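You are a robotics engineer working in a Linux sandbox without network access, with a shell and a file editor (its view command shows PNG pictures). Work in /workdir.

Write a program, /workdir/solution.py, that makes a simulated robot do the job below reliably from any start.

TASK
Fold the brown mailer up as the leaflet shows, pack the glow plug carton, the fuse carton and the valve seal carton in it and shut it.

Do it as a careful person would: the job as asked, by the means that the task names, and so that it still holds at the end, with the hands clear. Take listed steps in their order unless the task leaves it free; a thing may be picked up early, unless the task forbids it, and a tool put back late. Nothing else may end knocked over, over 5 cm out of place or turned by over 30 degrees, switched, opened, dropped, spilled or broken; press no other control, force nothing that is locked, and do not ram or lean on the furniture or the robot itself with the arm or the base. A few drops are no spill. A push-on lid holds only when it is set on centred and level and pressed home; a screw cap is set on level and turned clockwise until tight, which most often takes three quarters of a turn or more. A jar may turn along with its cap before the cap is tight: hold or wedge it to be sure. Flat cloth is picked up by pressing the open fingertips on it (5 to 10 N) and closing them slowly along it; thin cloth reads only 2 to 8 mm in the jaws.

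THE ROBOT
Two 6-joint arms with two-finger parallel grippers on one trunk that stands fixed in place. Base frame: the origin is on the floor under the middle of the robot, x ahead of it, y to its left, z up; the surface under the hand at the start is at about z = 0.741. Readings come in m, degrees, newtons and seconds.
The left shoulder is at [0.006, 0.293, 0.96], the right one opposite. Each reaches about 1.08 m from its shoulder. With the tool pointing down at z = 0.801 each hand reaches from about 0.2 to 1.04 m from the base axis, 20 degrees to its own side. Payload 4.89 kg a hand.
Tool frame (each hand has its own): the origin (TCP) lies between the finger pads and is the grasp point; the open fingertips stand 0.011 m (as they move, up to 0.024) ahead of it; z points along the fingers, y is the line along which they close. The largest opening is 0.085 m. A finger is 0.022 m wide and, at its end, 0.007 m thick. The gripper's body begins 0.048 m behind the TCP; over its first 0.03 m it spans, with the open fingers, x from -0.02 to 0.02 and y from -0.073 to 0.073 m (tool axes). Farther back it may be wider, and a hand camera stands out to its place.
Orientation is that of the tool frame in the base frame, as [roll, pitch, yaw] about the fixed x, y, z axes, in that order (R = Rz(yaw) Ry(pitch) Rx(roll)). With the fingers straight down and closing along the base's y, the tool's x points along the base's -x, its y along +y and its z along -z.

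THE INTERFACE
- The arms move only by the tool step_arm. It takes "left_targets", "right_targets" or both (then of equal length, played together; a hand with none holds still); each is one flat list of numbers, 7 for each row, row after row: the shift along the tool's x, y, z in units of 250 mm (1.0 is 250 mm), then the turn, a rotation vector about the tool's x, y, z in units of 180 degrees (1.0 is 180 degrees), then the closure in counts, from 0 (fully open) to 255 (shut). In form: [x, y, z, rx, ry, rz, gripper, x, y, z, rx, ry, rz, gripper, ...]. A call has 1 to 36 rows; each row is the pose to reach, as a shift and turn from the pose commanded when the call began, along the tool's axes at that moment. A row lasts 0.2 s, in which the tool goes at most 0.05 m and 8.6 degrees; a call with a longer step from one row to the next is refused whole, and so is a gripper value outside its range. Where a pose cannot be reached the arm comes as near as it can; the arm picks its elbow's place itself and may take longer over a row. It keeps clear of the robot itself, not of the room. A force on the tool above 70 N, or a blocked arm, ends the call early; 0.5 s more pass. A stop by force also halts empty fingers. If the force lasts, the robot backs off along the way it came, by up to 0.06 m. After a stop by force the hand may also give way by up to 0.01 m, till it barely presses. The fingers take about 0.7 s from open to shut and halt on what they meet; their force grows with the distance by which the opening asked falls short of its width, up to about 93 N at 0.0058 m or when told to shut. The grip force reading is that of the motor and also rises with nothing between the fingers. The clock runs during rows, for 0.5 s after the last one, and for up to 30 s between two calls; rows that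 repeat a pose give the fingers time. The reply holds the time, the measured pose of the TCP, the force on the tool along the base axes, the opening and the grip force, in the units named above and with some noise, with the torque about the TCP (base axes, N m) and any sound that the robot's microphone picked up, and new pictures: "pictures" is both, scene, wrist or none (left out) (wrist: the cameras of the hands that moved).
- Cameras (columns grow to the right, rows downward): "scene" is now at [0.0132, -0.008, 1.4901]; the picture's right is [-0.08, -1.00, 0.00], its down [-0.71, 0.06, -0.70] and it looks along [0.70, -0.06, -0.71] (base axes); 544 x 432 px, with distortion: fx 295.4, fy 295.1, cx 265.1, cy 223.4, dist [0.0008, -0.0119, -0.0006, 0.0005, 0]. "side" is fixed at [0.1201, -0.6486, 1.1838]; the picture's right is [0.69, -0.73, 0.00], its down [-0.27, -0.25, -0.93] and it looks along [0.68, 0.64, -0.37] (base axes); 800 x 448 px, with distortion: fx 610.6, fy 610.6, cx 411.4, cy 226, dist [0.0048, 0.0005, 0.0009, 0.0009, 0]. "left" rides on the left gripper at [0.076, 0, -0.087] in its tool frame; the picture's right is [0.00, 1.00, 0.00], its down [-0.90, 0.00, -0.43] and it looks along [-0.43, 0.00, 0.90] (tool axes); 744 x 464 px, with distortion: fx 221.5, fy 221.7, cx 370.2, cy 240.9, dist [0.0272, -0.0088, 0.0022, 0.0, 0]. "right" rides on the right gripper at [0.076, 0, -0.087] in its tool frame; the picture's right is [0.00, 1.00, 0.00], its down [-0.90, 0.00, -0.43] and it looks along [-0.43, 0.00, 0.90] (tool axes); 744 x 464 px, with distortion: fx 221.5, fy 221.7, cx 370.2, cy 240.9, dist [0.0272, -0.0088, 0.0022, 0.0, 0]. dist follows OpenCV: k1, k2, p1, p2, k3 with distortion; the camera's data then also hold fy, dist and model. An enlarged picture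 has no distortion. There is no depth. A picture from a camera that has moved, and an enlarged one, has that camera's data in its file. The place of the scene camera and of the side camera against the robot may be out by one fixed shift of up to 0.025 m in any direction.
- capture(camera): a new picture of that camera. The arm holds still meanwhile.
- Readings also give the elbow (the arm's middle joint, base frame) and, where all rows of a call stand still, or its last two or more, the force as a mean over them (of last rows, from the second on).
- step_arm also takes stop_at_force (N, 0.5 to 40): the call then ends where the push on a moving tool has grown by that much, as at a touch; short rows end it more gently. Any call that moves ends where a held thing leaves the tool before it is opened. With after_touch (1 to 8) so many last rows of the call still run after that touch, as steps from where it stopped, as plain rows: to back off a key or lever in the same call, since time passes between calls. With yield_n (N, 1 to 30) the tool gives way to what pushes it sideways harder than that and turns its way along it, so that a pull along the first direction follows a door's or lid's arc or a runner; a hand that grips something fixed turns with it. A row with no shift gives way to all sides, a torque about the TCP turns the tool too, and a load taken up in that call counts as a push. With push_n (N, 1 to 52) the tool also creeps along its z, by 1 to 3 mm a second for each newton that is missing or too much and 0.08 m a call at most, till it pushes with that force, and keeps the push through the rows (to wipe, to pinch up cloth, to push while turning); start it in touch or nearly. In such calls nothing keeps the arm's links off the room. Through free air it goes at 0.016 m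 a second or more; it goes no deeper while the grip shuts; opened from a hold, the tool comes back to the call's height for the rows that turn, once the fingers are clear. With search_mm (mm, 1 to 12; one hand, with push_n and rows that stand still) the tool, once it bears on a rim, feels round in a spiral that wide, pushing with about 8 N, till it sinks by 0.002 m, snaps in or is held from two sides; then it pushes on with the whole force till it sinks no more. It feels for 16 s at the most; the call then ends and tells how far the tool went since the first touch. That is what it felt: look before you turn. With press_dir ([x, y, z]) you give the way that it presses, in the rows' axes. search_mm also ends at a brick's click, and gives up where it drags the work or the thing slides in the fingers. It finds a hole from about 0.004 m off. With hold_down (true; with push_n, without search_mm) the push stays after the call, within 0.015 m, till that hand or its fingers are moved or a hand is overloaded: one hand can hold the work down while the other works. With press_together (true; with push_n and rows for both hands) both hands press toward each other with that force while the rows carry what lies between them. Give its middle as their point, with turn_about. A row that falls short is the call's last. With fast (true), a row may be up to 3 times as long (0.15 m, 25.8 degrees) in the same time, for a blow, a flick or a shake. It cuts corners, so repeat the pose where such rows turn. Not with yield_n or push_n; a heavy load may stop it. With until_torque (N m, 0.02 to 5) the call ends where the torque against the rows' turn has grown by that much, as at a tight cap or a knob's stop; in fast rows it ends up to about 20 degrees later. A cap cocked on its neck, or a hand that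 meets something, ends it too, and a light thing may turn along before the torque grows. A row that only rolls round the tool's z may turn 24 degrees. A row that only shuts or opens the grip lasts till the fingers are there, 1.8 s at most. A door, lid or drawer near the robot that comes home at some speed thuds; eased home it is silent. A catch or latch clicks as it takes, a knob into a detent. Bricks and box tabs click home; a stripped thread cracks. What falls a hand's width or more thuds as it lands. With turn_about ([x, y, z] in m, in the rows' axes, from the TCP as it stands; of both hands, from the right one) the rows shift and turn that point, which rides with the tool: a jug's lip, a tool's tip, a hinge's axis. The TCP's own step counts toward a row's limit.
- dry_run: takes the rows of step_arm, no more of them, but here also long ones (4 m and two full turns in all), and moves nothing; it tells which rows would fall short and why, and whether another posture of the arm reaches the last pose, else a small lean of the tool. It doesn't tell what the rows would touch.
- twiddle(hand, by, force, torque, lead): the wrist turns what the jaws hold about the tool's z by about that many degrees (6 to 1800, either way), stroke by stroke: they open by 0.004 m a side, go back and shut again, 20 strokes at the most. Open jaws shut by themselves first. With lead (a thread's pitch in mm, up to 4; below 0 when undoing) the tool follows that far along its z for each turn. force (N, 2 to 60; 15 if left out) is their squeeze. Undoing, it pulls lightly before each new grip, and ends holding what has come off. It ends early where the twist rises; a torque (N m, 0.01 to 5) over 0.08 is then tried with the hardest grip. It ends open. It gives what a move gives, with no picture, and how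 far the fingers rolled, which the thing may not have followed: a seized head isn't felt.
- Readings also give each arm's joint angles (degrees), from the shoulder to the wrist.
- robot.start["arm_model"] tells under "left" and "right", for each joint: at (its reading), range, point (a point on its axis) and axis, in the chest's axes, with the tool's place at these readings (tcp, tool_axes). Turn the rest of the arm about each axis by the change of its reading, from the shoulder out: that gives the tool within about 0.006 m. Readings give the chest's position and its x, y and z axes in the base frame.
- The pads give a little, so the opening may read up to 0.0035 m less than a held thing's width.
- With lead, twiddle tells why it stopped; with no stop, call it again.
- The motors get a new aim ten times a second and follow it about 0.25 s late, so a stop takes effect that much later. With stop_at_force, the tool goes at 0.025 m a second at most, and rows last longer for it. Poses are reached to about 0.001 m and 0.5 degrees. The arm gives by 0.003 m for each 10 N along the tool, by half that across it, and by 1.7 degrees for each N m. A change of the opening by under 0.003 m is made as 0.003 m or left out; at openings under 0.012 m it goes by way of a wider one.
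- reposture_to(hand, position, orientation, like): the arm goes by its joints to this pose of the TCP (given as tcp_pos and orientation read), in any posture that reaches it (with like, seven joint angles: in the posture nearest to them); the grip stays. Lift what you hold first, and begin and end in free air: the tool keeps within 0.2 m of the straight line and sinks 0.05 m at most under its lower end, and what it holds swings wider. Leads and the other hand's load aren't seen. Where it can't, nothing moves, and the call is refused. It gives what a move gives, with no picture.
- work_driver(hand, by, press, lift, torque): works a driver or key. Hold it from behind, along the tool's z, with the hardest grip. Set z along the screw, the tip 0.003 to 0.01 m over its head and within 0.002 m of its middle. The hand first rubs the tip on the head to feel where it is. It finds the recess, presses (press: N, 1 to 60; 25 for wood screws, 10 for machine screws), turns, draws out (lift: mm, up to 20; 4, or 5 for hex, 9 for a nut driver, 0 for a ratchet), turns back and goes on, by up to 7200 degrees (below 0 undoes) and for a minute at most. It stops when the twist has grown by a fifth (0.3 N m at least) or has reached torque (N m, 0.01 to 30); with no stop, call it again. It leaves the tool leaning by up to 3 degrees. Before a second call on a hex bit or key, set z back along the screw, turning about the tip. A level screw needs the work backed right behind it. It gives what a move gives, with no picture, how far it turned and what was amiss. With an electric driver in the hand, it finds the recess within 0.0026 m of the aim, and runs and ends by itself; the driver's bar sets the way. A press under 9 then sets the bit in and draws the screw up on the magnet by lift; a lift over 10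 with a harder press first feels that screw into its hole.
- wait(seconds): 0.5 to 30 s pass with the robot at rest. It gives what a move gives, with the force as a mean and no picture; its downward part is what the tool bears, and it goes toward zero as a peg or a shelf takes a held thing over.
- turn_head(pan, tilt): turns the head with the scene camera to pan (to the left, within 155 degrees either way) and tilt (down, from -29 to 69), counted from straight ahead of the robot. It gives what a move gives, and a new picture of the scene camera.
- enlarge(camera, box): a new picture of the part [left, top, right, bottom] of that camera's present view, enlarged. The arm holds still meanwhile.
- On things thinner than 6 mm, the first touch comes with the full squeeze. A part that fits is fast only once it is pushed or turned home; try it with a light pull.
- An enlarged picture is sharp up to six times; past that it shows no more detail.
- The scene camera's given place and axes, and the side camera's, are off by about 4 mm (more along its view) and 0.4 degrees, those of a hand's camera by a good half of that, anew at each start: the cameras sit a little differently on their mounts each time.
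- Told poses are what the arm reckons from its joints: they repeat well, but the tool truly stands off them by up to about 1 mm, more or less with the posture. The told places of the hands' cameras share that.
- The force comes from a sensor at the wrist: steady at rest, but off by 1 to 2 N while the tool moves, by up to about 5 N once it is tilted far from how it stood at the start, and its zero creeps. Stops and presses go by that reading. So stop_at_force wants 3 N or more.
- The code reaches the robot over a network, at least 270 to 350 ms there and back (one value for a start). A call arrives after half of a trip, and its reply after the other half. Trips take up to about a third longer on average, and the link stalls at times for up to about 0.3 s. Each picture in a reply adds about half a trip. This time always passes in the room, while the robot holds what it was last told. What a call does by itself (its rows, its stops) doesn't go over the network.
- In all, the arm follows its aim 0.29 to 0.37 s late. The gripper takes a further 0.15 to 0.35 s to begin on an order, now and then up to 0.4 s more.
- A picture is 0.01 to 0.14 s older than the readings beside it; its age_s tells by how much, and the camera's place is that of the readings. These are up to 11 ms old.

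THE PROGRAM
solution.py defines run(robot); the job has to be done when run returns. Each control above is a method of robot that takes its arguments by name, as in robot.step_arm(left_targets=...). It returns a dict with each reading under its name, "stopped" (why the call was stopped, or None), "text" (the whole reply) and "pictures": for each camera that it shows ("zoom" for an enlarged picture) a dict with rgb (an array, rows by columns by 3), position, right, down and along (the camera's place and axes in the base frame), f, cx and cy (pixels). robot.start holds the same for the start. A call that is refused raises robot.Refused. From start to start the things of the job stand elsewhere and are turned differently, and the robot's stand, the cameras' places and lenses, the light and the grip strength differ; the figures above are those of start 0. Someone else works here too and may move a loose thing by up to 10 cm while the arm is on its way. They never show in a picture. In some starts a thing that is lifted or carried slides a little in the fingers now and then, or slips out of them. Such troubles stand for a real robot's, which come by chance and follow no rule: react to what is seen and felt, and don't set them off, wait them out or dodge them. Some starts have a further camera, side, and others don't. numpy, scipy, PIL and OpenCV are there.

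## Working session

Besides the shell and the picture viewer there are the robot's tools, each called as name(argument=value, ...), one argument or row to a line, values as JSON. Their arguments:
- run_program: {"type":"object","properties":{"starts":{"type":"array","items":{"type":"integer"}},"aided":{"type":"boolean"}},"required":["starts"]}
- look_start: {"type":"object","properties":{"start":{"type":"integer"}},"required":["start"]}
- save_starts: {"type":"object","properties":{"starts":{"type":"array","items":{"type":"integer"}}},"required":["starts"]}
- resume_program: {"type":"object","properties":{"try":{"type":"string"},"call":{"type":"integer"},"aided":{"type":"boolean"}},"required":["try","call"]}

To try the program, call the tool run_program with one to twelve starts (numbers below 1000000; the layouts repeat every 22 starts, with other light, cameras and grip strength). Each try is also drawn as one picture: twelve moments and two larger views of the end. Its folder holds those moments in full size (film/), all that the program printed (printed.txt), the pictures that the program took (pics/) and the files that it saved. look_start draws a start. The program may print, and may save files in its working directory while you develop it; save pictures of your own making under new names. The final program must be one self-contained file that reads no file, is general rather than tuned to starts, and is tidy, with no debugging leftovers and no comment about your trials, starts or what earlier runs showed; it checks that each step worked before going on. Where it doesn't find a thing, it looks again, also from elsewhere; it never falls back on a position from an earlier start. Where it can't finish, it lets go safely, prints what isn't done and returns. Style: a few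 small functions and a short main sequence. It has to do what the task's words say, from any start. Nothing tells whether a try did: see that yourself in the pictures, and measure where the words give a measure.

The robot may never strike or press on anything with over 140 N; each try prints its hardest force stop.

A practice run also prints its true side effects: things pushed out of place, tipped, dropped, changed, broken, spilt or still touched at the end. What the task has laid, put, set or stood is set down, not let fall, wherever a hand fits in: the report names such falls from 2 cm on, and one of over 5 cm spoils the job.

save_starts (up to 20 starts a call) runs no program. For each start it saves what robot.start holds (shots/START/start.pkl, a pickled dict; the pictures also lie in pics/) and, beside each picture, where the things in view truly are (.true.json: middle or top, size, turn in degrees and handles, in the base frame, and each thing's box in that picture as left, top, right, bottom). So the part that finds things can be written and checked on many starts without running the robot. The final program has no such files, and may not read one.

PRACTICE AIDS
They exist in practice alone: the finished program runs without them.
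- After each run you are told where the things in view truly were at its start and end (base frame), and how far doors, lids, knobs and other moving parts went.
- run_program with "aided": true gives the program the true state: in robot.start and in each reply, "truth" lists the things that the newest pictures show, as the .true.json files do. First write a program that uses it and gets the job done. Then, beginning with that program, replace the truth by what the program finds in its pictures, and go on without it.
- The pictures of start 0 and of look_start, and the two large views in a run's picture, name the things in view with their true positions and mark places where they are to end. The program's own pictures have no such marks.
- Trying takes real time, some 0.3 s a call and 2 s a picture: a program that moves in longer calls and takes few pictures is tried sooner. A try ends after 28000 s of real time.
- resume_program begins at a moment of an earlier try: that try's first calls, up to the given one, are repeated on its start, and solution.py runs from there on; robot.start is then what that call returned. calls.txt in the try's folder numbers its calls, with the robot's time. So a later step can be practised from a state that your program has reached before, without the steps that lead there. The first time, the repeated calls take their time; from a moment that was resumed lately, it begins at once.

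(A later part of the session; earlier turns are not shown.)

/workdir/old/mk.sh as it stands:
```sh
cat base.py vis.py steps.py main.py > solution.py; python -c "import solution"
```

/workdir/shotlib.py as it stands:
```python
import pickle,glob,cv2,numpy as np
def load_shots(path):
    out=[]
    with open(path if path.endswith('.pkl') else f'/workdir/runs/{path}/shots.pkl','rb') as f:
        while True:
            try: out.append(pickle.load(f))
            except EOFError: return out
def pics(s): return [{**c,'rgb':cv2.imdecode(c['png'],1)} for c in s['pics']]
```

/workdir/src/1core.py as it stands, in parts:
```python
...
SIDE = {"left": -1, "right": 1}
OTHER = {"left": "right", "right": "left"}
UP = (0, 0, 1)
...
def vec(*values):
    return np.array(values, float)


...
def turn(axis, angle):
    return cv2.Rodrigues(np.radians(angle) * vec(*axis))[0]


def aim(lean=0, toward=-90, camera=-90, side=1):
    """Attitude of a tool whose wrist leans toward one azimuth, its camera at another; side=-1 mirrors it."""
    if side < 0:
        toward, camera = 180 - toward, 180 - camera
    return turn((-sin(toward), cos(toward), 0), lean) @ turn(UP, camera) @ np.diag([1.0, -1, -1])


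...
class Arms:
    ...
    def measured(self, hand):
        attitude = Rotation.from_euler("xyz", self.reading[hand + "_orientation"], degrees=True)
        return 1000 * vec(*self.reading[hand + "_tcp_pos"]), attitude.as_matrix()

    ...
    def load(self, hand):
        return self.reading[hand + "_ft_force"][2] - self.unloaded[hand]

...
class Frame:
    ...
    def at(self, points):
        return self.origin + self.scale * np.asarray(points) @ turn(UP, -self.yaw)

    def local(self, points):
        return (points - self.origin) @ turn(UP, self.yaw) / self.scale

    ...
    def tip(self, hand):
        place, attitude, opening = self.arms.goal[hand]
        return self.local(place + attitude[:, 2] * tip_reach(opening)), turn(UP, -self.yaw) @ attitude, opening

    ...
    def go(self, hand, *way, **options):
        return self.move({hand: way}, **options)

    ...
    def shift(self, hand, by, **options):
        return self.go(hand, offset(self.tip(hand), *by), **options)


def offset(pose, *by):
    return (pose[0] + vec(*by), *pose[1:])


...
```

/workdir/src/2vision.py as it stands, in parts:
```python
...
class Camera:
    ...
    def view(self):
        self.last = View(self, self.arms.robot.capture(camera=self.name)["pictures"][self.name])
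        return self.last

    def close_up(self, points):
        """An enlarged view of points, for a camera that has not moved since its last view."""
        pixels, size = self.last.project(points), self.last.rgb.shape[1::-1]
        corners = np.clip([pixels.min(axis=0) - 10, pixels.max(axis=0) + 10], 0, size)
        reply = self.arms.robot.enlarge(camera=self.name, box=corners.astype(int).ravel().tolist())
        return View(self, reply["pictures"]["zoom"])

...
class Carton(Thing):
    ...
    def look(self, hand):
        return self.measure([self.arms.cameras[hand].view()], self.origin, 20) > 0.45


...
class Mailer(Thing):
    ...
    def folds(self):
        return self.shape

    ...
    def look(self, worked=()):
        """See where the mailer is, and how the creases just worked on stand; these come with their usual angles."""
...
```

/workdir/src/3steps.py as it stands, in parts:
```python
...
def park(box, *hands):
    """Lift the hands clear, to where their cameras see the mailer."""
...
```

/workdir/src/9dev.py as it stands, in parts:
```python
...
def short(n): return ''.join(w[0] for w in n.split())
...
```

```bash
cd /workdir && cat src/9dev.py; cat mk.sh ex.sh raw.sh lg.sh; cat tmp/e4.py; cat tmp/rs.py; diff old/src_076/3steps.py src/3steps.py; diff old/src_076/2vision.py src/2vision.py; diff old/src_076/4main.py src/4main.py
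```

```text
# ---------------------------------------------------------------- development only
import pickle, sys, time, traceback
np.set_printoptions(precision=1, suppress=True, linewidth=220)
DEV=dict(call=0,replies=[],worst=np.zeros(3),notes=[])
def short(n): return ''.join(w[0] for w in n.split())
def log(*a):
    with open('log.txt','a') as f: print(*a,file=f)
def where():
    f=sys._getframe(1); out=[]
    while f and f.f_code.co_name not in('run','job'):
        if f.f_code.co_name not in('send','dev_send','move','go','shift','sweep','until','<lambda>','step','shots','jaws','look','dev_follow','dev_find','dev_measure','found','look_round','f'): out.append(f.f_code.co_name)
        f=f.f_back
    return '<'.join(out[:2])
class Counted:
    def __init__(s,robot): s.r=robot; s.start=robot.start; s.Refused=robot.Refused
    def __getattr__(s,n):
        def f(**k):
            r=getattr(s.r,n)(**k); DEV['call']+=1; r['call']=DEV['call']
            if n=='step_arm': DEV['replies']=[]
            elif r.get('pictures'): DEV['replies'].append(r)
            return r
        return f
plain_send=Arms.send
def dev_send(s,batch,**o):
    n=plain_send(s,batch,**o); r=s.reading; B=DEV.get('box'); t=f"{DEV['call']} {r['clock']:.0f}s {where()}"
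    for h in HANDS:
        F=vec(*r[h+'_ft_force'])
        if B is not None and (h in batch or np.abs(F).max()>7):
            p,R=s.measured(h); w=s.opening(h)
            t+=f" | {h[0]} {B.local(p+R[:,2]*tip_reach(w))} F{(F@turn(UP,B.yaw)).round().astype(int)}"+(f' w{w:.1f} g{s.squeeze(h):.0f}' if w>0.5 else '')
    odd=[l[:170] for l in r['text'].split('\n') if not l.startswith(('clock','left_','right_','chest','head','stops so')) and not any(k in l for k in('joints allow','as much as was asked'))]
    if r['stopped']: odd=[l for l in odd if r['stopped'][:30] not in l]+['STOP '+r['stopped'].replace('as much as was asked','ASKED')[:150]]
    log(t,*(['!!']+odd if odd else [])); return n
Arms.send=dev_send
def truth(): return {t['name']:t for r in DEV['replies'][-3:] for t in r.get('truth') or []}
def shots(kind,thing,free=()):
    pics=[{**{k:v for k,v in c.items() if k!='rgb'},'name':n,'png':cv2.imencode('.png',c['rgb'])[1]} for r in DEV['replies'][-3:] for n,c in r['pictures'].items()]
    with open('shots.pkl','ab') as f:
        pickle.dump(dict(kind=kind,call=DEV['call'],where=where(),free=free,truth=truth(),pics=pics,cams={n:(c.cast,c.error) for n,c in thing.arms.cameras.items()},
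            prior={k:v for k,v in vars(thing).items() if k not in('arms','cartons','table')}),f)
def true_pose(T):
    m=T['brown mailer']; a=np.radians(m['yaw']); c=vec(*m['centre']); ang=[]
    for n,t in T.items():
        if 'outer wall' in n or ('wall top' in n and abs(t['centre'][2]-c[2])<0.01):
            d=vec(*t['pivot'])-c; b=np.arctan2(d[1],d[0])+(np.pi if 'left' in n else 0)
            ang.append((b-a+np.pi)%(2*np.pi)-np.pi)
    return c*1000,np.degrees(a+np.clip(np.mean(ang or [0]),-0.008,0.008))
def true_folds(T):
    now={n[13:]:t['now'] for n,t in T.items() if 'now' in t}
    if 'brown mailer' not in T: return now
    F=Frame(None,*true_pose(T))
    def piv(*ends): 
        p=[F.local(vec(*t['pivot'])*1000)[1:] for n,t in T.items() if n.endswith(ends) and 'pivot' in t]; return np.mean(p,0) if p else None
    for n,ends,sg in(('back wall',('back ear','mailer lid'),1),('front wall',('front ear',),-1)):
        p=piv(*ends)
        if n not in now and p is not None: now[n]=np.degrees(np.arctan2(p[1],sg*p[0]-56.5))
    p=piv('wing','tuck flap')
    if 'lid' not in now and p is not None and 'back wall' in now:
        b=now['back wall']; now['lid']=wrap(np.degrees(np.arctan2(p[1]-68.7*sin(b),p[0]-56.5-68.7*cos(b)))-b)
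    return now
plain_follow=Mailer.follow
def dev_follow(B,views,creases=(),*rest,**k):
    DEV['box']=B; shots('box',B,creases); was=B.variant(B.origin); q=plain_follow(B,views,creases,*rest,**k); T=truth(); tf=true_folds(T); e=''
    if 'brown mailer' in T: c,y=true_pose(T); e=vec(*-B.local(c)[:2],wrap(B.yaw-y)); DEV['worst']=np.maximum(DEV['worst'],np.abs(e)*('stage' in DEV))
    log(f"{DEV['call']}    LOOK {where()} q{q:.2f} moved {was.local(B.origin)[:2]} {B.yaw-was.yaw:.1f} err {e}",*[f'{short(n)}={a:.0f}/{tf.get(n,np.nan):.0f}' for n,a in B.folds.items() if n in creases or abs(a-was.folds[n])>4 or abs(a-tf.get(n,a))>(12 if 'top' in n or 'inner' in n else 6.5)])
    return q
Mailer.follow=dev_follow
plain_measure=Carton.measure
def dev_measure(C,views,*rest):
    if len(views)==1: shots('carton',C)
    q=plain_measure(C,views,*rest); t=truth().get(C.name+' carton'); e=''
    if t: e=vec(*C.local(vec(*t['centre'])*1000)[:2],wrap(C.yaw-t['yaw']+90,180),*(C.shape-vec(*t['size'])[[1,0,2]]*1000))
    log('   carton',C.name,DEV['box'].local(C.origin)[:2].round(),round(C.yaw-DEV['box'].yaw),C.shape,f'q{q:.2f} err',e); return q
Carton.measure=dev_measure
plain_find=Carton.find
def dev_find(C,*a):
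    C.area=None; r=plain_find(C,*a)
    if C.area is not None: log('   carton',C.name,'area in box',round(C.area))
    return r
Carton.find=dev_find
STAGES='clear_way raise_walls prepare_sides close_sides pack fold_lid_flaps shut'.split()
RESUME=None
def staged(name):
    plain=globals()[name]
    def f(box,*rest):
        A=box.arms; keep=A.robot,A.reading; A.robot=None; A.reading={k:v for k,v in A.reading.items() if k not in('pictures','truth')}
        for c in A.cameras.values(): c.last.rgb=c.last.rgb[...,:0].copy()
        with open(f'state_{name}{2 if DEV.get("stage")==name else ""}.pkl','wb') as out: pickle.dump((DEV['call'],box),out)
        A.robot,A.reading=keep; log(DEV['call'],'==== STAGE',name); DEV['stage']=name
        return plain(box,*rest)
    globals()[name]=f
for _n in STAGES: staged(_n)
import types; _m=sys.modules['sol']=types.ModuleType('sol')
for _n,_c in list(globals().items()):
    if isinstance(_c,type) and _c.__module__==Counted.__module__ and _c is not Counted: _c.__module__='sol'; setattr(_m,_n,_c)
def resumed(robot):
    import base64
    DEV['call'],box=pickle.loads(base64.b64decode(RESUME[2])); box.arms.robot=robot; assert abs(robot.start.get('clock',0)-box.arms.reading['clock'])<8 or 'clock' not in robot.start; DEV.update(box=box)
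    for n in STAGES[STAGES.index(RESUME[0]):STAGES.index(RESUME[1])+1]: persist(globals()[n],box)
job=run
def run(robot):
    try: (resumed if RESUME else job)(Counted(robot))
    except Exception: print(traceback.format_exc()[-700:])
    B=DEV['box']; print(DEV.get('stage'),DEV['call'],DEV['worst'],*[f'{short(n)}={a:.0f}' for n,a in B.folds.items() if abs(a-92)>8 and n!='floor'])
# mk.sh [RUN_startS FIRST_STAGE LAST_STAGE]
cd /workdir/src; cat 1core.py 2*.py 3steps.py 4main.py 9dev.py > ../solution.py
if [ -n "$1" ]; then echo "RESUME=('$2','${3:-shut}','$(base64 -w0 ../runs/$1/state_$2.pkl)')" >> ../solution.py; grep "STAGE $2" ../runs/$1/log.txt; fi
# ex.sh RUN_startS STAGE FILE : resume state of STAGE, then run experiment(box, table) from FILE
sh /workdir/mk.sh $1 $2 $2; cat $3 >> /workdir/solution.py; echo "$2=lambda box,*r: experiment(box)" >> /workdir/solution.py
sed -i 's/assert abs(robot.start.get(.clock.,0)[^;]*; //' /workdir/solution.py
# raw.sh FILE : run experiment(arms) from FILE with nothing else
sh /workdir/mk.sh; cat $1 >> /workdir/solution.py; echo "def run(robot): experiment(Arms(Counted(robot)))" >> /workdir/solution.py
# lg.sh RUN START FROM TO [pattern]
f=$(find /workdir/runs/$1_start$2 -name log.txt); awk -v a=${3:-0} -v b=${4:-99999} '{ if ($1+0>0) n=$1+0; if (n>=a && n<=b) print }' $f | grep -E "${5:-.}" | grep -v "park<[^!]*$" | sed -E 's/\[ +/[/g; s/ +/ /g; s/\. / /g; s/\.\]/]/g' | cut -c1-${6:-210}
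plain_pack=pack
def pack(box):
    box.cartons=[Carton(box.table,n) for n in CARTONS]; plain_pack(box)
def resync(box):
    A=box.arms; A.reading=A.robot.start; A.goal={h:(*A.measured(h),np.clip(A.opening(h),0,85)) for h in HANDS}
    for c in A.cameras.values(): c.view()
    T=truth(); box.origin[:2]=true_pose(T)[0][:2]; box.yaw=true_pose(T)[1]; box.expect({k:v for k,v in true_folds(T).items() if abs(v)>10})
429a430,432
> CLEAR_OF_WINGS = 68
> 
> 
484,490c487,496
< def set_down(frame, hand, pose):
<     """Lower the held carton until it touches, then let go."""
<     carry(frame, hand, offset(pose, 0, 0, 28))
<     if frame.arms.holds(hand):
<         frame.shift(hand, (0, 0, -30), step=3, stop_at_force=4)
<         frame.arms.jaws(hand, frame.arms.gripped.pop(hand) + 7)
<         frame.shift(hand, -85 * pose[1][:, 2], step=20)
---
> def set_down(frame, hand, pose, short=0):
>     """Lower the held carton, at first so far short of its place, until it touches; then let go."""
>     carry(frame, hand, offset(pose, 0, -short, 28))
>     if not frame.arms.holds(hand):
>         return False
>     held = (*pose, frame.arms.goal[hand][2])
>     frame.go(hand, offset(held, 0, -short, 5), offset(held, 0, 0, 3), offset(held, 0, 0, -2), step=3, stop_at_force=4)
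>     frame.arms.jaws(hand, frame.arms.gripped.pop(hand) + 6)
>     frame.shift(hand, -85 * pose[1][:, 2], step=20)
>     return True
523c529
<         room = np.min([gaps(spots) - carton.shape[1] / 2 - 35, cdist(spots, others).min(axis=1) - 115,
---
>         room = np.min([gaps(spots) - carton.shape.max() / 2 - 35, cdist(spots, others).min(axis=1) - 115,
535,542c541,542
< def put_in(carton, box, hand):
<     """The two short cartons lie side by side on the floor and the long one across them."""
<     side = carton.side
<     if side:
<         pose = ((side * (61 - carton.shape[0] / 2), 3, CARD + 9), turn((0, 1, 0), -8 * side) @ aim(15))
<     else:
<         layer = max(other.shape[2] for other in box.cartons if other is not carton)
<         pose = ((0, -14, CARD + layer + 5), aim(15, 0, 0, SIDE[hand]))
---
> def put_in(box, hand, pose, short=0):
>     """Bring the held carton low to the mailer's side, then over the wall and down."""
546,547c546,580
<     carry(box, hand, offset(beside, 0, 0, 62), offset(pose, -12 * side, 0, 98 - pose[0][2]))
<     set_down(box, hand, pose)
---
>     carry(box, hand, offset(beside, 0, 0, 62), (vec(0.7 * pose[0][0], -14, 98), pose[1]))
>     return set_down(box, hand, pose, short)
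> 
> 
> def nudge(box, hand, spot, way, distance):
>     """Push a carton over the mailer's floor, at a spot on its side, with the shut fingertips."""
>     attitude, way = aim(5), vec(*way, 0)
>     start = vec(*spot, CARD + 6) - (tip_radius(attitude, way) + 5) * way, attitude
>     box.go(hand, *[offset(start, 0, 0, 90)] * 4, offset(start, 0, 0, 35))
>     box.go(hand, start, offset(start, *(distance + 5) * way), step=4, stop_at_force=5)
>     box.shift(hand, -3 * way)
>     box.shift(hand, (0, -10, 85), step=20)
> 
> 
> def pack_glow_plug(box, hand):
>     """It lies along the back wall."""
>     width = box.cartons[0].shape[0]
>     if put_in(box, hand, ((0, 0, CARD + 5), aim(15, 0, 0, SIDE[hand]))):
>         nudge(box, hand, (0, -width / 2), (0, 1), 54 - width / 2)
> 
> 
> def pack_fuse(box, hand):
>     """It lies lengthwise at the front right, just clear of the lid's wing."""
>     length = box.cartons[1].shape[0]
>     if put_in(box, hand, ((48 - length / 2, -8, CARD + 5), aim(15))):
>         nudge(box, hand, (48 - length, -8), (1, 0), CLEAR_OF_WINGS - 48)
> 
> 
> def pack_valve_seal(box, hand):
>     """It lies crosswise at the front left, a finger away from the fuse carton; the hand tilts away from the wall."""
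>     plug, fuse, seal = (carton.shape for carton in box.cartons)
>     left = CLEAR_OF_WINGS - fuse[0] - 11 - seal[0]
>     tilt = max(0, -54 - left)
>     spot = left + seal[0] / 2, 53 - plug[0] - seal[1] / 2, CARD + 5 + seal[0] / 2 * sin(tilt)
>     put_in(box, hand, (spot, turn((0, 1, 0), tilt) @ aim(15)), short=6)
552,553c585,586
<     for carton in box.cartons:
<         until(lambda: carton.packed, lambda: handle(carton, box, lambda hand: put_in(carton, box, hand)),
---
>     for carton, deliver in zip(box.cartons, (pack_glow_plug, pack_fuse, pack_valve_seal)):
>         until(lambda: carton.packed, lambda: handle(carton, box, lambda hand: deliver(box, hand)),
257,258c257
< CARTONS = {"valve seal": (140, 20, (50, 62, 17), -1), "fuse": (2, 60, (45, 70, 16), 1),
<            "glow plug": (48, 85, (30, 106, 18), 0)}
---
> CARTONS = {"glow plug": (48, 85, (30, 106, 18)), "fuse": (2, 60, (70, 45, 16)), "valve seal": (140, 20, (50, 62, 17))}
262c261
<     """A carton with its hue, least chroma, usual shape (width, length, height) and the side where it is packed."""
---
>     """A carton with its hue, least chroma and usual shape; it is gripped across the first of its three sizes."""
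267c266
<         self.name, (self.hue, self.chroma, self.usual, self.side) = name, CARTONS[name]
---
>         self.name, (self.hue, self.chroma, self.usual) = name, CARTONS[name]
296c295
<         tops, inside = spots + (0, 0, 12), box.at(grid(span(70, 2), span(36, 2), [25]))
---
>         tops, inside = spots + (0, 0, 12), box.at(grid(span(70, 2), span(48, 2), [20]))
```

```bash
cd /workdir && ls pics tmp | head -120; ls runs | tail -30; sh lg.sh 077 182 0 9999 | head -70
```

```text
pics:

tmp:
a.png
all4.sh
b.png
c1.py
c2.py
c3.py
calib.pkl
cg.py
cs.py
e.py
e1.py
e2.py
e3.py
e4.py
ed.py
g.png
gm.py
lay.pkl
lay.py
lt.py
m.png
m0.png
m1.png
o1.txt
o2.txt
o3.txt
o4.txt
o5.txt
rs.py
sh.py
simdrag.py
top.py
v1.py
v10.py
v11.py
v2.py
v3.py
v4.py
v5.py
v6.py
v7.py
v8.py
v9.py
069_start162
069_start163
069_start164
069_start165
069_start166
069_start167
070_start165
071_start165
072_start159
073_start165
073_start166
073_start169
073_start171
073_start172
073_start173
073_start174
073_start175
074_start166
075_start166
076_start168
076_start170
076_start176
076_start177
076_start178
076_start179
076_start180
076_start181
076_start182
076_start188
077_start182
251 ==== STAGE pack
252 549s look_for_cartons<pack | l [-145.5 -117.5 340.1] F[0 -2 2] w85.2 g0 | r [255.4 -122.2 338.9] F[0 0 0] w85.2 g0
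255 LOOK look_for_cartons<pack q0.53 moved [-0.2 1 ] 0.1 err [-0.2 0.9 -0.4]
 carton glow plug [-261 266] -6 [31.4 108.6 18.5] q0.41 err [-0.7 0.6 -0.1 -0.6 -3.4 1.5]
 carton fuse [353 127] -90 [69.1 45.7 15.8] q0.64 err [-0.5 0.1 89.8 24.1 -24.3 -0.2]
 carton valve seal [335 9] -75 [48.5 61.8 16.6] q0.56 err [-1.3 0.8 -0.2 -0.5 0.8 0.6]
256 557s take<handle | l [-259.8 266.1 60.2] F[0 -1 2] w85.2 g0
 carton glow plug [-261 267] -6 [31.4 109.6 18.2] q0.84 err [-0.3 -0.4 0 -0.6 -2.4 1.2]
258 559s take<handle | l [-259.5 267.5 27.8] F[0 -1 1] w51.2 g0
259 561s take<handle | l [-259.4 267.3 6.6] F[-1 -1 2] w51.2 g0
260 565s take<handle | l [-259.7 267.4 5.5] F[0 -1 2] w36.0 g0
261 566s close_gently<take | l [-259.7 267.3 5.8] F[0 -1 2] w38.0 g0
262 568s close_gently<take | l [-259.7 267.4 5.5] F[0 -1 2] w34.8 g0
263 570s close_gently<take | l [-259.7 267.4 5.6] F[0 -1 2] w37.2 g0
264 572s close_gently<take | l [-259.7 267.5 5.3] F[0 -1 1] w34.0 g0
265 574s close_gently<take | l [-259.7 267.4 5.6] F[0 -1 2] w36.8 g0
266 576s close_gently<take | l [-259.7 267.5 5.3] F[0 -1 2] w34.0 g0
267 578s close_gently<take | l [-259.7 267.4 5.5] F[0 -1 2] w36.0 g0
268 580s close_gently<take | l [-259.7 267.5 5.2] F[0 -1 2] w32.8 g0
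269 582s close_gently<take | l [-259.7 267.4 5.4] F[0 -1 2] w34.8 g0
270 584s close_gently<take | l [-259.7 267.5 5.1] F[0 -1 2] w32.0 g0
271 587s close_gently<take | l [-259.7 267.4 5.4] F[0 -1 2] w34.8 g0
272 588s close_gently<take | l [-259.7 267.5 5.1] F[0 -1 2] w32.0 g0
273 591s close_gently<take | l [-259.7 267.5 5.3] F[0 -1 2] w34.0 g0
274 593s close_gently<take | l [-259.7 267.5 5.2] F[0 -1 2] w31.6 g3
275 595s close_gently<take | l [-259.7 267.5 5.2] F[0 -1 2] w33.2 g0
276 597s close_gently<take | l [-259.7 267.5 5.2] F[0 -2 2] w31.2 g5
277 599s take<handle | l [-259.4 267.2 35 ] F[0 -1 1] w31.2 g5
278 602s carry<put_in | l [-238.9 -20.6 35.9] F[-1 0 -1] w31.2 g5
281 LOOK put_in<pack_glow_plug q0.43 moved [-0.1 -0.7] 0.1 err [-0.4 0.2 -0.4]
282 606s carry<put_in | l [-239.2 -19.9 98.1] F[-1 0 -1] w31.2 g6
283 608s carry<put_in | l [1.1 -13.9 98.9] F[-2 1 0] w31.2 g5
284 610s carry<set_down | l [1.3 -0.1 37.1] F[-1 0 0] w31.2 g5
285 612s set_down<put_in | l [1.3 0.4 29.7] F[-2 1 1] w31.2 g5 !! STOP stopped in row 5 (left hand): the force on the tool changed by ASKED; the commanded pose now lies on the row's line, as far along as the to
286 614s set_down<put_in | l [1.2 0.5 30.4] F[-2 0 0] w37.2 g0
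287 616s set_down<put_in | l [-21.9 -0.8 112.5] F[0 1 0] w37.2 g0
288 620s nudge<pack_glow_plug | l [-0.7 -32.4 43.7] F[-1 -1 1]
289 622s nudge<pack_glow_plug | l [-0.8 -31.6 33.2] F[-1 -1 1] !! STOP stopped in row 5 (left hand): the force on the tool changed by ASKED; the commanded pose now lies on the row's line, as far along as the to
290 623s nudge<pack_glow_plug | l [-0.1 -35.3 33.7] F[-1 0 1]
291 625s nudge<pack_glow_plug | l [-0.1 -45.8 118.7] F[0 0 0]
293 631s look_for_cartons<handle | l [-145.4 -117.5 339.3] F[0 -1 2] w85.2 g0 | r [255.2 -123.1 339.5] F[1 0 -1] w85.2 g0
296 LOOK look_for_cartons<handle q0.55 moved [-3.4 5 ] -4.9 err [0.1 1.1 -0 ]
 carton glow plug area in box 1444
 carton fuse [345 153] -86 [70.1 45.7 15.8] q0.64 err [0.2 -0.3 89.3 25.1 -24.3 -0.2]
 carton valve seal [337 33] -70 [48.6 61.8 16.8] q0.56 err [-1.4 0.7 -0.6 -0.4 0.8 0.8]
297 638s take<handle | r [345.1 152.3 60.5] F[0 0 0] w85.2 g0
 carton fuse [345 152] 95 [69.6 44.7 15.9] q0.70 err [0.4 0.2 90 24.6 -25.3 -0.1]
299 640s take<handle | r [344.8 152 26.4] F[0 0 0] w85.2 g0
300 642s take<handle | r [345.2 152.4 6.8] F[0 0 0] w85.2 g0
301 647s take<handle | r [344.7 152.5 6.8] F[0 0 0] w76.4 g0
302 649s close_gently<take | r [345 152.5 7.5] F[0 0 -1] w78.4 g0
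303 651s close_gently<take | r [344.7 152.5 6.5] F[0 0 -1] w75.2 g0
304 654s close_gently<take | r [344.9 152.5 7.1] F[0 0 -1] w77.2 g0
305 656s close_gently<take | r [344.6 152.5 6.1] F[0 0 -1] w74.0 g0
306 658s close_gently<take | r [344.8 152.5 6.7] F[0 0 -1] w76.0 g0
307 660s close_gently<take | r [344.6 152.5 5.8] F[0 0 -1] w73.2 g0
308 662s close_gently<take | r [344.7 152.5 6.5] F[0 0 -1] w75.2 g0
309 664s close_gently<take | r [344.5 152.5 5.5] F[0 0 -1] w72.0 g0
310 667s close_gently<take | r [344.6 152.5 6.1] F[0 0 -1] w74.0 g0
311 668s close_gently<take | r [344.4 152.4 5.2] F[0 0 -1] w71.2 g0
312 671s close_gently<take | r [344.6 152.5 6.1] F[0 0 -1] w74.0 g0
313 673s close_gently<take | r [344.4 152.4 5.2] F[0 0 -1] w71.2 g0
314 675s close_gently<take | r [344.5 152.5 5.7] F[0 0 -1] w72.8 g0
315 677s close_gently<take | r [344.3 152.4 4.9] F[0 0 0] w70.0 g0
316 679s close_gently<take | r [344.5 152.6 5.8] F[0 0 -1] w72.8 g0
317 681s close_gently<take | r [344.3 152.5 5 ] F[0 0 0] w70.0 g1
318 683s close_gently<take | r [344.5 152.6 5.8] F[0 0 0] w72.8 g0
319 685s close_gently<take | r [344.3 152.5 5.1] F[0 0 -1] w70.0 g1
320 688s close_gently<take | r [344.5 152.6 5.7] F[0 0 -1] w72.0 g0
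321 690s close_gently<take | r [344.3 152.4 4.4] F[0 -1 0] w69.6 g3
```

```bash
cd /workdir && ls runs | head -20; ls runs/001* runs/002* runs/003* 2>/dev/null | head -40; ls runs/001*/pics runs/002*/pics | head -30; cat tmp/sh.py; cat tmp/cs.py
```

```text
003_start4
004_start4
005_start4
006_start4
007_start4
008_start6
009_start6
010_start6
011_start11
011_start18
011_start6
012_start6
013_start6
014_start6
015_start6
016_start0
016_start11
016_start16
016_start20
017_start11
runs/003_start4:
calls.txt
film.png
pics
printed.txt
solution.py
import sys; sys.path.insert(0,'/workdir')
from shotlib import *
# sh.py RUN call[:cam] ...
S=load_shots(sys.argv[1]); ims=[]
for a in sys.argv[2:]:
    c,_,k=a.partition(':'); s=min(S,key=lambda s:abs(s['call']-int(c)))
    for i in k or '0':
        p=pics(s)[int(i)]['rgb']; f=min(400/p.shape[0],600/p.shape[1]); p=cv2.resize(p,None,fx=f,fy=f,interpolation=cv2.INTER_AREA); ims.append(cv2.copyMakeBorder(p,0,402-p.shape[0],0,602-p.shape[1],0))
ims+=[0*ims[0]]*(-len(ims)%3*(len(ims)>3)); cv2.imwrite('/workdir/tmp/a.png',np.vstack([np.hstack(ims[i:i+3]) for i in range(0,len(ims),3)])[...,::-1])
import sys,glob,os; sys.path.insert(0,'/workdir')
from off import *
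for d in sorted(glob.glob('/workdir/runs/'+sys.argv[1])):
    if not os.path.exists(d+'/state_shut.pkl') or not os.path.exists(d+'/shots.pkl'): continue
    S=load_shots(os.path.basename(d)); out={}; W={}
    for s in S:
        T=s['truth']
        for n,t in T.items():
            if 'wall top' in n or 'inner' in n: W[short(n[13:])]=round(t['now'])
        if 'brown mailer' not in T: continue
        F=Frame(None,*true_pose(T)); k='pack' if 'cartons' in s['where'] else 'lid' if 'lid' in s['where'] and 'shut' not in s['where'] else None
        if k:
            for n in CARTONS:
                if n+' carton' in T: out.setdefault(k,{})[n[0]]=F.local(vec(*T[n+' carton']['centre'])*1000)[:2].round().astype(int).tolist()
    print(os.path.basename(d),*out.get('pack',{}).values(),'->',*out.get('lid',{}).values(),dict(sorted(W.items())))ls: cannot access 'runs/001*/pics': No such file or directory
ls: cannot access 'runs/002*/pics': No such file or directory
```

View /workdir/start0/pics/000_scene.png

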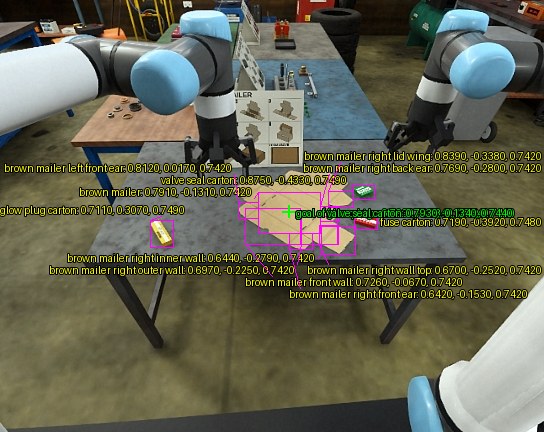

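```bash
cd /workdir && ls shots | head -30; ls shots/0 shots/0/pics; python3 - <<'E'
import json,glob
for f in sorted(glob.glob('/workdir/shots/0/pics/*scene*.true.json'))[:1]:
    T=json.load(open(f))
    T=T if isinstance(T,list) else T.get('things',T)
    for t in T:
        if 'carton' in t['name'] or t['name']=='brown mailer' or 'leaflet' in t['name']: print(t)
E
ls runs/003_start4/pics | head; ls old
```

```text
0
1
10
1005
11
12
13
14
15
16
17
18
19
2
20
20011
21
22
3
33
4
42
5
6
7
777777
8
9
shots/0:
pics
start.pkl

shots/0/pics:
000_left.json
000_left.png
000_left.true.json
000_right.json
000_right.png
000_right.true.json
000_scene.json
000_scene.png
000_scene.true.json
000_side.json
000_side.png
000_side.true.json
{'name': 'brown mailer', 'centre': [0.791, -0.131, 0.742], 'size': [0.196, 0.113, 0.003], 'yaw': -135.0, 'tilt': 0, 'foot_top_z': [0.741, 0.744], 'box': [258, 192, 320, 233]}
{'name': 'glow plug carton', 'centre': [0.711, 0.307, 0.749], 'size': [0.112, 0.032, 0.017], 'yaw': 31.0, 'tilt': 0, 'foot_top_z': [0.741, 0.758], 'box': [150, 220, 173, 247]}
{'name': 'fuse carton', 'centre': [0.719, -0.392, 0.748], 'size': [0.07, 0.045, 0.015], 'yaw': -118.0, 'tilt': 0, 'foot_top_z': [0.741, 0.756], 'box': [354, 212, 377, 229]}
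{'name': 'valve seal carton', 'centre': [0.875, -0.433, 0.749], 'size': [0.058, 0.047, 0.016], 'yaw': -66.0, 'tilt': 0, 'foot_top_z': [0.741, 0.757], 'box': [353, 185, 374, 199]}
001_zoom.png
003_zoom.png
004_zoom.png
base.py
main.py
mk.sh
src_060
src_069
src_076
src_before_vision
steps.py
stub
vis.py
```

```bash
cd /workdir && python3 - <<'E'
import cv2,numpy as np
ims=[cv2.imread(f'/workdir/runs/003_start4/pics/{n}_zoom.png') for n in('001','003','004')]
print([i.shape for i in ims])
E
cat shots/0/pics/000_scene.true.json | python3 -c "
import json,sys
T=json.load(sys.stdin)
print(type(T), T.keys() if isinstance(T,dict) else '')
for t in (T if isinstance(T,list) else sum([v for v in T.values() if isinstance(v,list)],[])):
    if 'goal' in str(t) or 'inside' in str(t): print(t)
"
```

```text
[(435, 544, 3), (448, 800, 3), (448, 800, 3)]
<class 'dict'> dict_keys(['time_s', 'things'])
{'name': 'brown mailer inside', 'top': [0.793, -0.134, 0.744], 'size': [0.152, 0.086], 'yaw': -135.0}
```

View /workdir/runs/003_start4/pics/001_zoom.png

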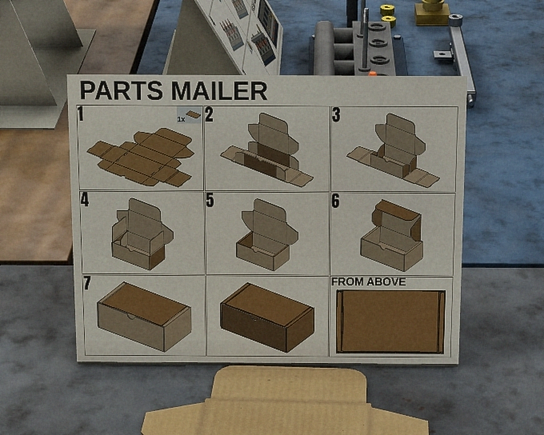

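```bash
cd /workdir && grep -h "set_down<put_in" runs/076_start*/log.txt | grep STOP | awk '{print $6,$7,$8,$9,$10}' | tr '\n' ';' | cut -c1-1200; echo; grep -h "LOOK shut<" runs/076_start*/log.txt | cut -c1-160 | head; grep -h "LOOK fold_wing" runs/076_start*/log.txt | grep -oE "[lr]lw=[0-9/]+" | tr '\n' ' '
cat > tmp/e5.py <<'E'
def experiment(box):
    A=box.arms
    for c in A.cameras.values(): c.view()
    box.look()
    print({short(k):round(v) for k,v in box.folds.items() if 'lid' in k or 'tuck' in k})
    tests=[('left',(0,0,8),aim(15,0,0,-1),37),
           ('left',(0,27,13),turn((1,0,0),22)@aim(15,0,0,-1),37),
           ('right',(0,27,13),turn((1,0,0),22)@aim(15,0,0,1),37),
           ('right',(33,-14,15),turn((0,1,0),-13)@aim(15),76),
           ('right',(33,2,15),turn((0,1,0),-13)@aim(15),76),
           ('right',(-40,-14,12),turn((0,1,0),11)@aim(15),56),
           ('left',(33,2,15),turn((0,1,0),-13)@aim(15),76)]
    ims=[]
    for i,(h,p,R,w) in enumerate(tests):
        pose=(vec(*p),R,w)
        box.go(h,((SIDE[h]*240,-20,110),R,w),((0.7*p[0],-14,100),R,w),offset(pose,0,0,45))
        s=box.go(h,offset(pose,0,0,-1),step=3,stop_at_force=4)
        print(i,h,p,s,box.tip(h)[0])
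        if i<3 or s:
            v=A.cameras['scene'].close_up(box.at(vec((-250,-100,0),(250,-100,0),(-250,100,330),(250,100,330)))); v2=A.cameras[OTHER[h]].view()
            ims.append(np.hstack([cv2.resize(v.rgb,(500,400)),cv2.resize(v2.rgb,(640,400))]))
        box.shift(h,-85*R[:,2],step=20); park(box,h); box.look()
    cv2.imwrite('probe.png',np.vstack(ims)[...,::-1])
E
sh ex.sh 076_start182 pack tmp/e5.py
```

```text
[ 0.1 -13.5 29.9] F[0;[-34.6 3.7 12.1] F[ 0;[ -0. -14.1 30.6] F[-1;[ 0.2 -12.6 30.1] F[0;[ -0.9 -14. 29.8] F[;[ -0.3 -14.3 30.2] F[-1;[-34.9 2.7 11.7] F[ 0;[40.2 2.8 11.7] F[ 0;[ 0.3 -13.7 29.2] F[-2;[-34.9 3.1 11.1] F[0 0;[37.1 3.6 12.7] F[0 0;[ 0.6 -13.8 30.4] F[0;[ 0.5 -14.2 30.5] F[0;[39.4 3.7 11.2] F[0 0;[ 0.1 -14.2 30.2] F[-2;[ 0.3 -14.4 30.5] F[0;

490    LOOK shut<persist q0.47 moved [-0.2  0.5] 0.1 err [-0.2 -0.2 -0.4]
505    LOOK shut<persist q0.52 moved [ 1.  -0.7] -0.0 err [ 0.2 -0.7 -0.1]
486    LOOK shut<persist q0.47 moved [-0.3  0.3] 0.0 err [ 0.8 -1.  -0.2]
501    LOOK shut<persist q0.51 moved [ 1.3 -0.7] -0.2 err [ 2.  -0.8  0.1]
408    LOOK shut<persist q0.46 moved [-0.5  0.4] 0.2 err [ 0.5  1.3 -0.2]
423    LOOK shut<persist q0.52 moved [ 1.  -0.1] -0.0 err [ 0.6  0.1 -0. ]
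426    LOOK shut<persist q0.46 moved [-0.1  0.2] 0.1 err [0.5 0.8 0.4]
441    LOOK shut<persist q0.49 moved [ 1.  -0.1] -0.2 err [ 1.1  1.  -0. ]
419    LOOK shut<persist q0.48 moved [-0.1 -0. ] 0.1 err [ 0.4  0.5 -0. ]
434    LOOK shut<persist q0.50 moved [ 0.7 -0.2] -0.3 err [ 0.2  0.3 -0.1]
llw=96/ rlw=99/ llw=97/ rlw=98/ llw=96/ rlw=100/ llw=95/ rlw=98/ llw=95/ rlw=98/ llw=96/ rlw=98/ llw=94/ rlw=100/ llw=95/ rlw=98/ llw=96/ rlw=98/ llw=95/ rlw=101/ 251 ==== STAGE pack
```

resume_program(
  try="076_start182",
  call=251,
  aided=true,
)

```text
start 182: the program ran to its end; ended at 664 s after 61 calls; force stops 0; side effects: none; picture: runs/078_start182/film.png
truly, at the start (base frame, m): brown mailer middle [0.735, 0.075, 0.734], turned -86.0 degrees; glow plug carton middle [0.943, 0.32, 0.741], turned -5.0 degrees; brown mailer inside top [0.739, 0.076, 0.735], turned -86.0 degrees; fuse carton middle [0.864, -0.173, 0.741], turned 132.0 degrees; valve seal carton middle [0.694, -0.278, 0.741], turned 106.0 degrees; brown mailer left front ear middle [0.637, 0.189, 0.734], turned to -0.0 degrees (shut 90.0, open 0.0); brown mailer left outer wall middle [0.726, 0.208, 0.734], turned to -0.0 degrees (shut 90.0, open 0.0); brown mailer left wall top middle [0.723, 0.246, 0.734], turned to 0.0 degrees (shut 90.0, open 0.0); brown mailer front wall middle [0.644, 0.069, 0.734], turned to 0.0 degrees (shut 90.0, open 0.0); brown mailer left inner wall middle [0.721, 0.283, 0.734], turned to 0.0 degrees (shut 90.0, open 0.0); brown mailer right front ear middle [0.653, -0.05, 0.734], turned to -0.0 degrees (shut 90.0, open 0.0); brown mailer left back ear middle [0.816, 0.201, 0.734], turned to 0.0 degrees (shut 90.0, open 0.0); brown mailer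 right inner wall middle [0.749, -0.132, 0.734], turned to 0.0 degrees (shut 90.0, open 0.0); brown mailer right wall top middle [0.746, -0.095, 0.734], turned to 0.0 degrees (shut 90.0, open 0.0); brown mailer back wall middle [0.826, 0.082, 0.734], turned to -0.0 degrees (shut 90.0, open 0.0); brown mailer right outer wall middle [0.744, -0.057, 0.734], turned to -0.0 degrees (shut 90.0, open 0.0)
truly, at the end (base frame, m): brown mailer middle [0.685, 0.059, 0.734], turned -91.0 degrees; glow plug carton middle [0.943, 0.32, 0.741], turned -5.0 degrees; brown mailer inside top [0.689, 0.059, 0.735], turned -91.0 degrees; fuse carton middle [0.811, -0.294, 0.741], turned -179.0 degrees; valve seal carton middle [0.694, -0.278, 0.741], turned 106.0 degrees; brown mailer right lid wing middle [0.74, -0.055, 0.858], turned to 1.3 degrees (shut 90.0, open 0.0); brown mailer left lid wing middle [0.747, 0.17, 0.858], turned to -0.4 degrees (shut 90.0, open 0.0); brown mailer left wall top middle [0.687, 0.155, 0.803], turned to 93.8 degrees (shut 90.0, open 0.0); brown mailer right wall top middle [0.682, -0.036, 0.803], turned to 92.8 degrees (shut 90.0, open 0.0); brown mailer left front ear middle [0.655, 0.155, 0.767], turned to 89.5 degrees (shut 90.0, open 0.0); brown mailer left outer wall middle [0.687, 0.158, 0.769], turned to 89.6 degrees (shut 90.0, open 0.0); brown mailer right front ear middle [0.651, -0.035, 0.767], turned to 89.5 degrees (shut 90.0, open 0.0); brown mailer right outer wall middle [0.682, -0.039, 0.769], turned to 89.6 degrees (shut 90.0, open 0.0); brown mailer left inner wall middle [0.687, 0.151, 0.768], turned to 85.6 degrees (shut 90.0, open 0.0); brown mailer right inner wall middle [0.682, -0.032, 0.769], turned to 86.6 degrees (shut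 90.0, open 0.0); brown mailer left back ear middle [0.719, 0.154, 0.767], turned to 89.5 degrees (shut 90.0, open 0.0)
truly, parts that move: brown mailer left front ear turns from 90 (shut) to 0 (open) degrees: -0 at the start, -0 to 89.5 on the way, 89.5 at the end; brown mailer left outer wall turns from 90 (shut) to 0 (open) degrees: -0 at the start, -0 to 89.6 on the way, 89.6 at the end; brown mailer left wall top turns from 90 (shut) to 0 (open) degrees: 0 at the start, 0 to 93.8 on the way, 93.8 at the end; brown mailer front wall turns from 90 (shut) to 0 (open) degrees: 0 at the start, 0 to 89.4 on the way, 89.2 at the end; brown mailer left inner wall turns from 90 (shut) to 0 (open) degrees: 0 at the start, 0 to 85.6 on the way, 85.6 at the end; brown mailer right front ear turns from 90 (shut) to 0 (open) degrees: -0 at the start, -0 to 89.5 on the way, 89.5 at the end; brown mailer left back ear turns from 90 (shut) to 0 (open) degrees: 0 at the start, 0 to 89.5 on the way, 89.5 at the end; brown mailer right inner wall turns from 90 (shut) to 0 (open) degrees: 0 at the start, 0 to 86.6 on the way, 86.6 at the end
{'l': -2, 'tf': 0, 'llw': 0, 'rlw': 0}
0 left (0, 0, 8) True [ 0.9 -0.4 29.9]
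1 left (0, 27, 13) True [ 0.6 26.2 26.5]
2 right (0, 27, 13) True [ 0.1 26.9 26.1]
3 right (33, -14, 15) False [ 33. -14.  14.]
4 right (33, 2, 15) False [33.  2. 14.]
5 right (-40, -14, 12) False [-40. -14.  11.]
6 left (33, 2, 15) False [33.  2. 14.]
[ WARN:0@89.529] global loadsave.cpp:1063 imwrite_ Unsupported depth image for selected encoder is fallbacked to CV_8U.
None 312 [0. 0. 0.] l=-2 tf=0 llw=0 rlw=0
```

View /workdir/runs/078_start182/probe.png

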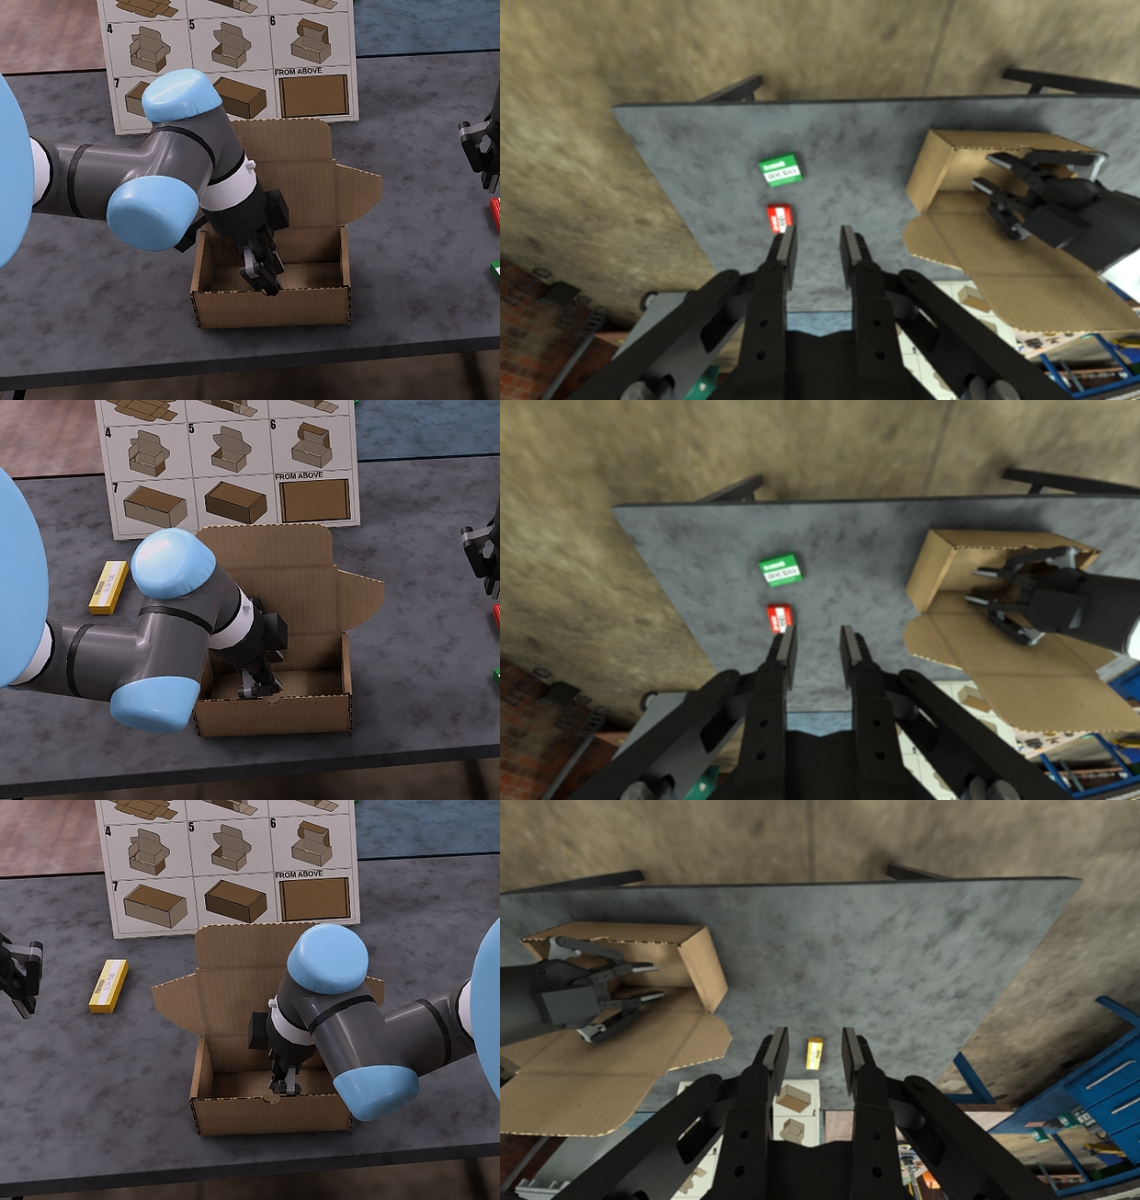

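```bash
cd /workdir && cat > tmp/e5.py <<'E'
def experiment(box):
    A=box.arms
    for c in A.cameras.values(): c.view()
    box.look()
    T=lambda a: turn((1,0,0),a)
    tests=[('left',(0,0,8),aim(15,0,0,-1),37),
           ('left',(0,27,13),T(22)@aim(15,0,0,-1),37),
           ('left',(0,20,13),T(22)@aim(15,0,0,-1),37),
           ('left',(0,20,13),T(22)@aim(0,0,0,-1),37),
           ('left',(0,27,13),T(22)@aim(0,0,0,-1),37),
           ('left',(0,0,8),aim(0,0,0,-1),37),
           ('left',(0,27,13),T(22)@aim(7,0,0,-1),37)]
    ims=[]
    box.go('right',((150,-230,150),aim(70,-60,120),85)) if 0 else None
    for i,(h,p,R,w) in enumerate(tests):
        pose=(vec(*p),R,w)
        box.go(h,((SIDE[h]*(240 if i==0 else 0),-20,110),R,w),((0.7*p[0],-14,100),R,w),offset(pose,0,0,35),offset(pose,0,0,35),offset(pose,0,0,35))
        F0,M0=vec(*A.reading[h+'_ft_force']),vec(*A.reading[h+'_ft_torque'])
        s=box.go(h,offset(pose,0,0,-1),step=3,stop_at_force=4); at=box.tip(h)[0]
        if s:
            box.shift(h,(0,0,-3),step=1); A.reading=A.robot.wait(seconds=1)
            F,M=(vec(*A.reading[h+'_ft_force'])-F0)@turn(UP,box.yaw),(vec(*A.reading[h+'_ft_torque'])-M0)@turn(UP,box.yaw)*1000
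            c=box.local(A.measured(h)[0])+np.cross(F,M)/(F@F)
            print(i,at,'F',F,'line through',c+F*(72-c[2])/F[2])
        else: print(i,'free')
        box.shift(h,-85*R[:,2],step=20)
    park(box,h)
E
sh ex.sh 076_start182 pack tmp/e5.py
```

```text
251 ==== STAGE pack
```

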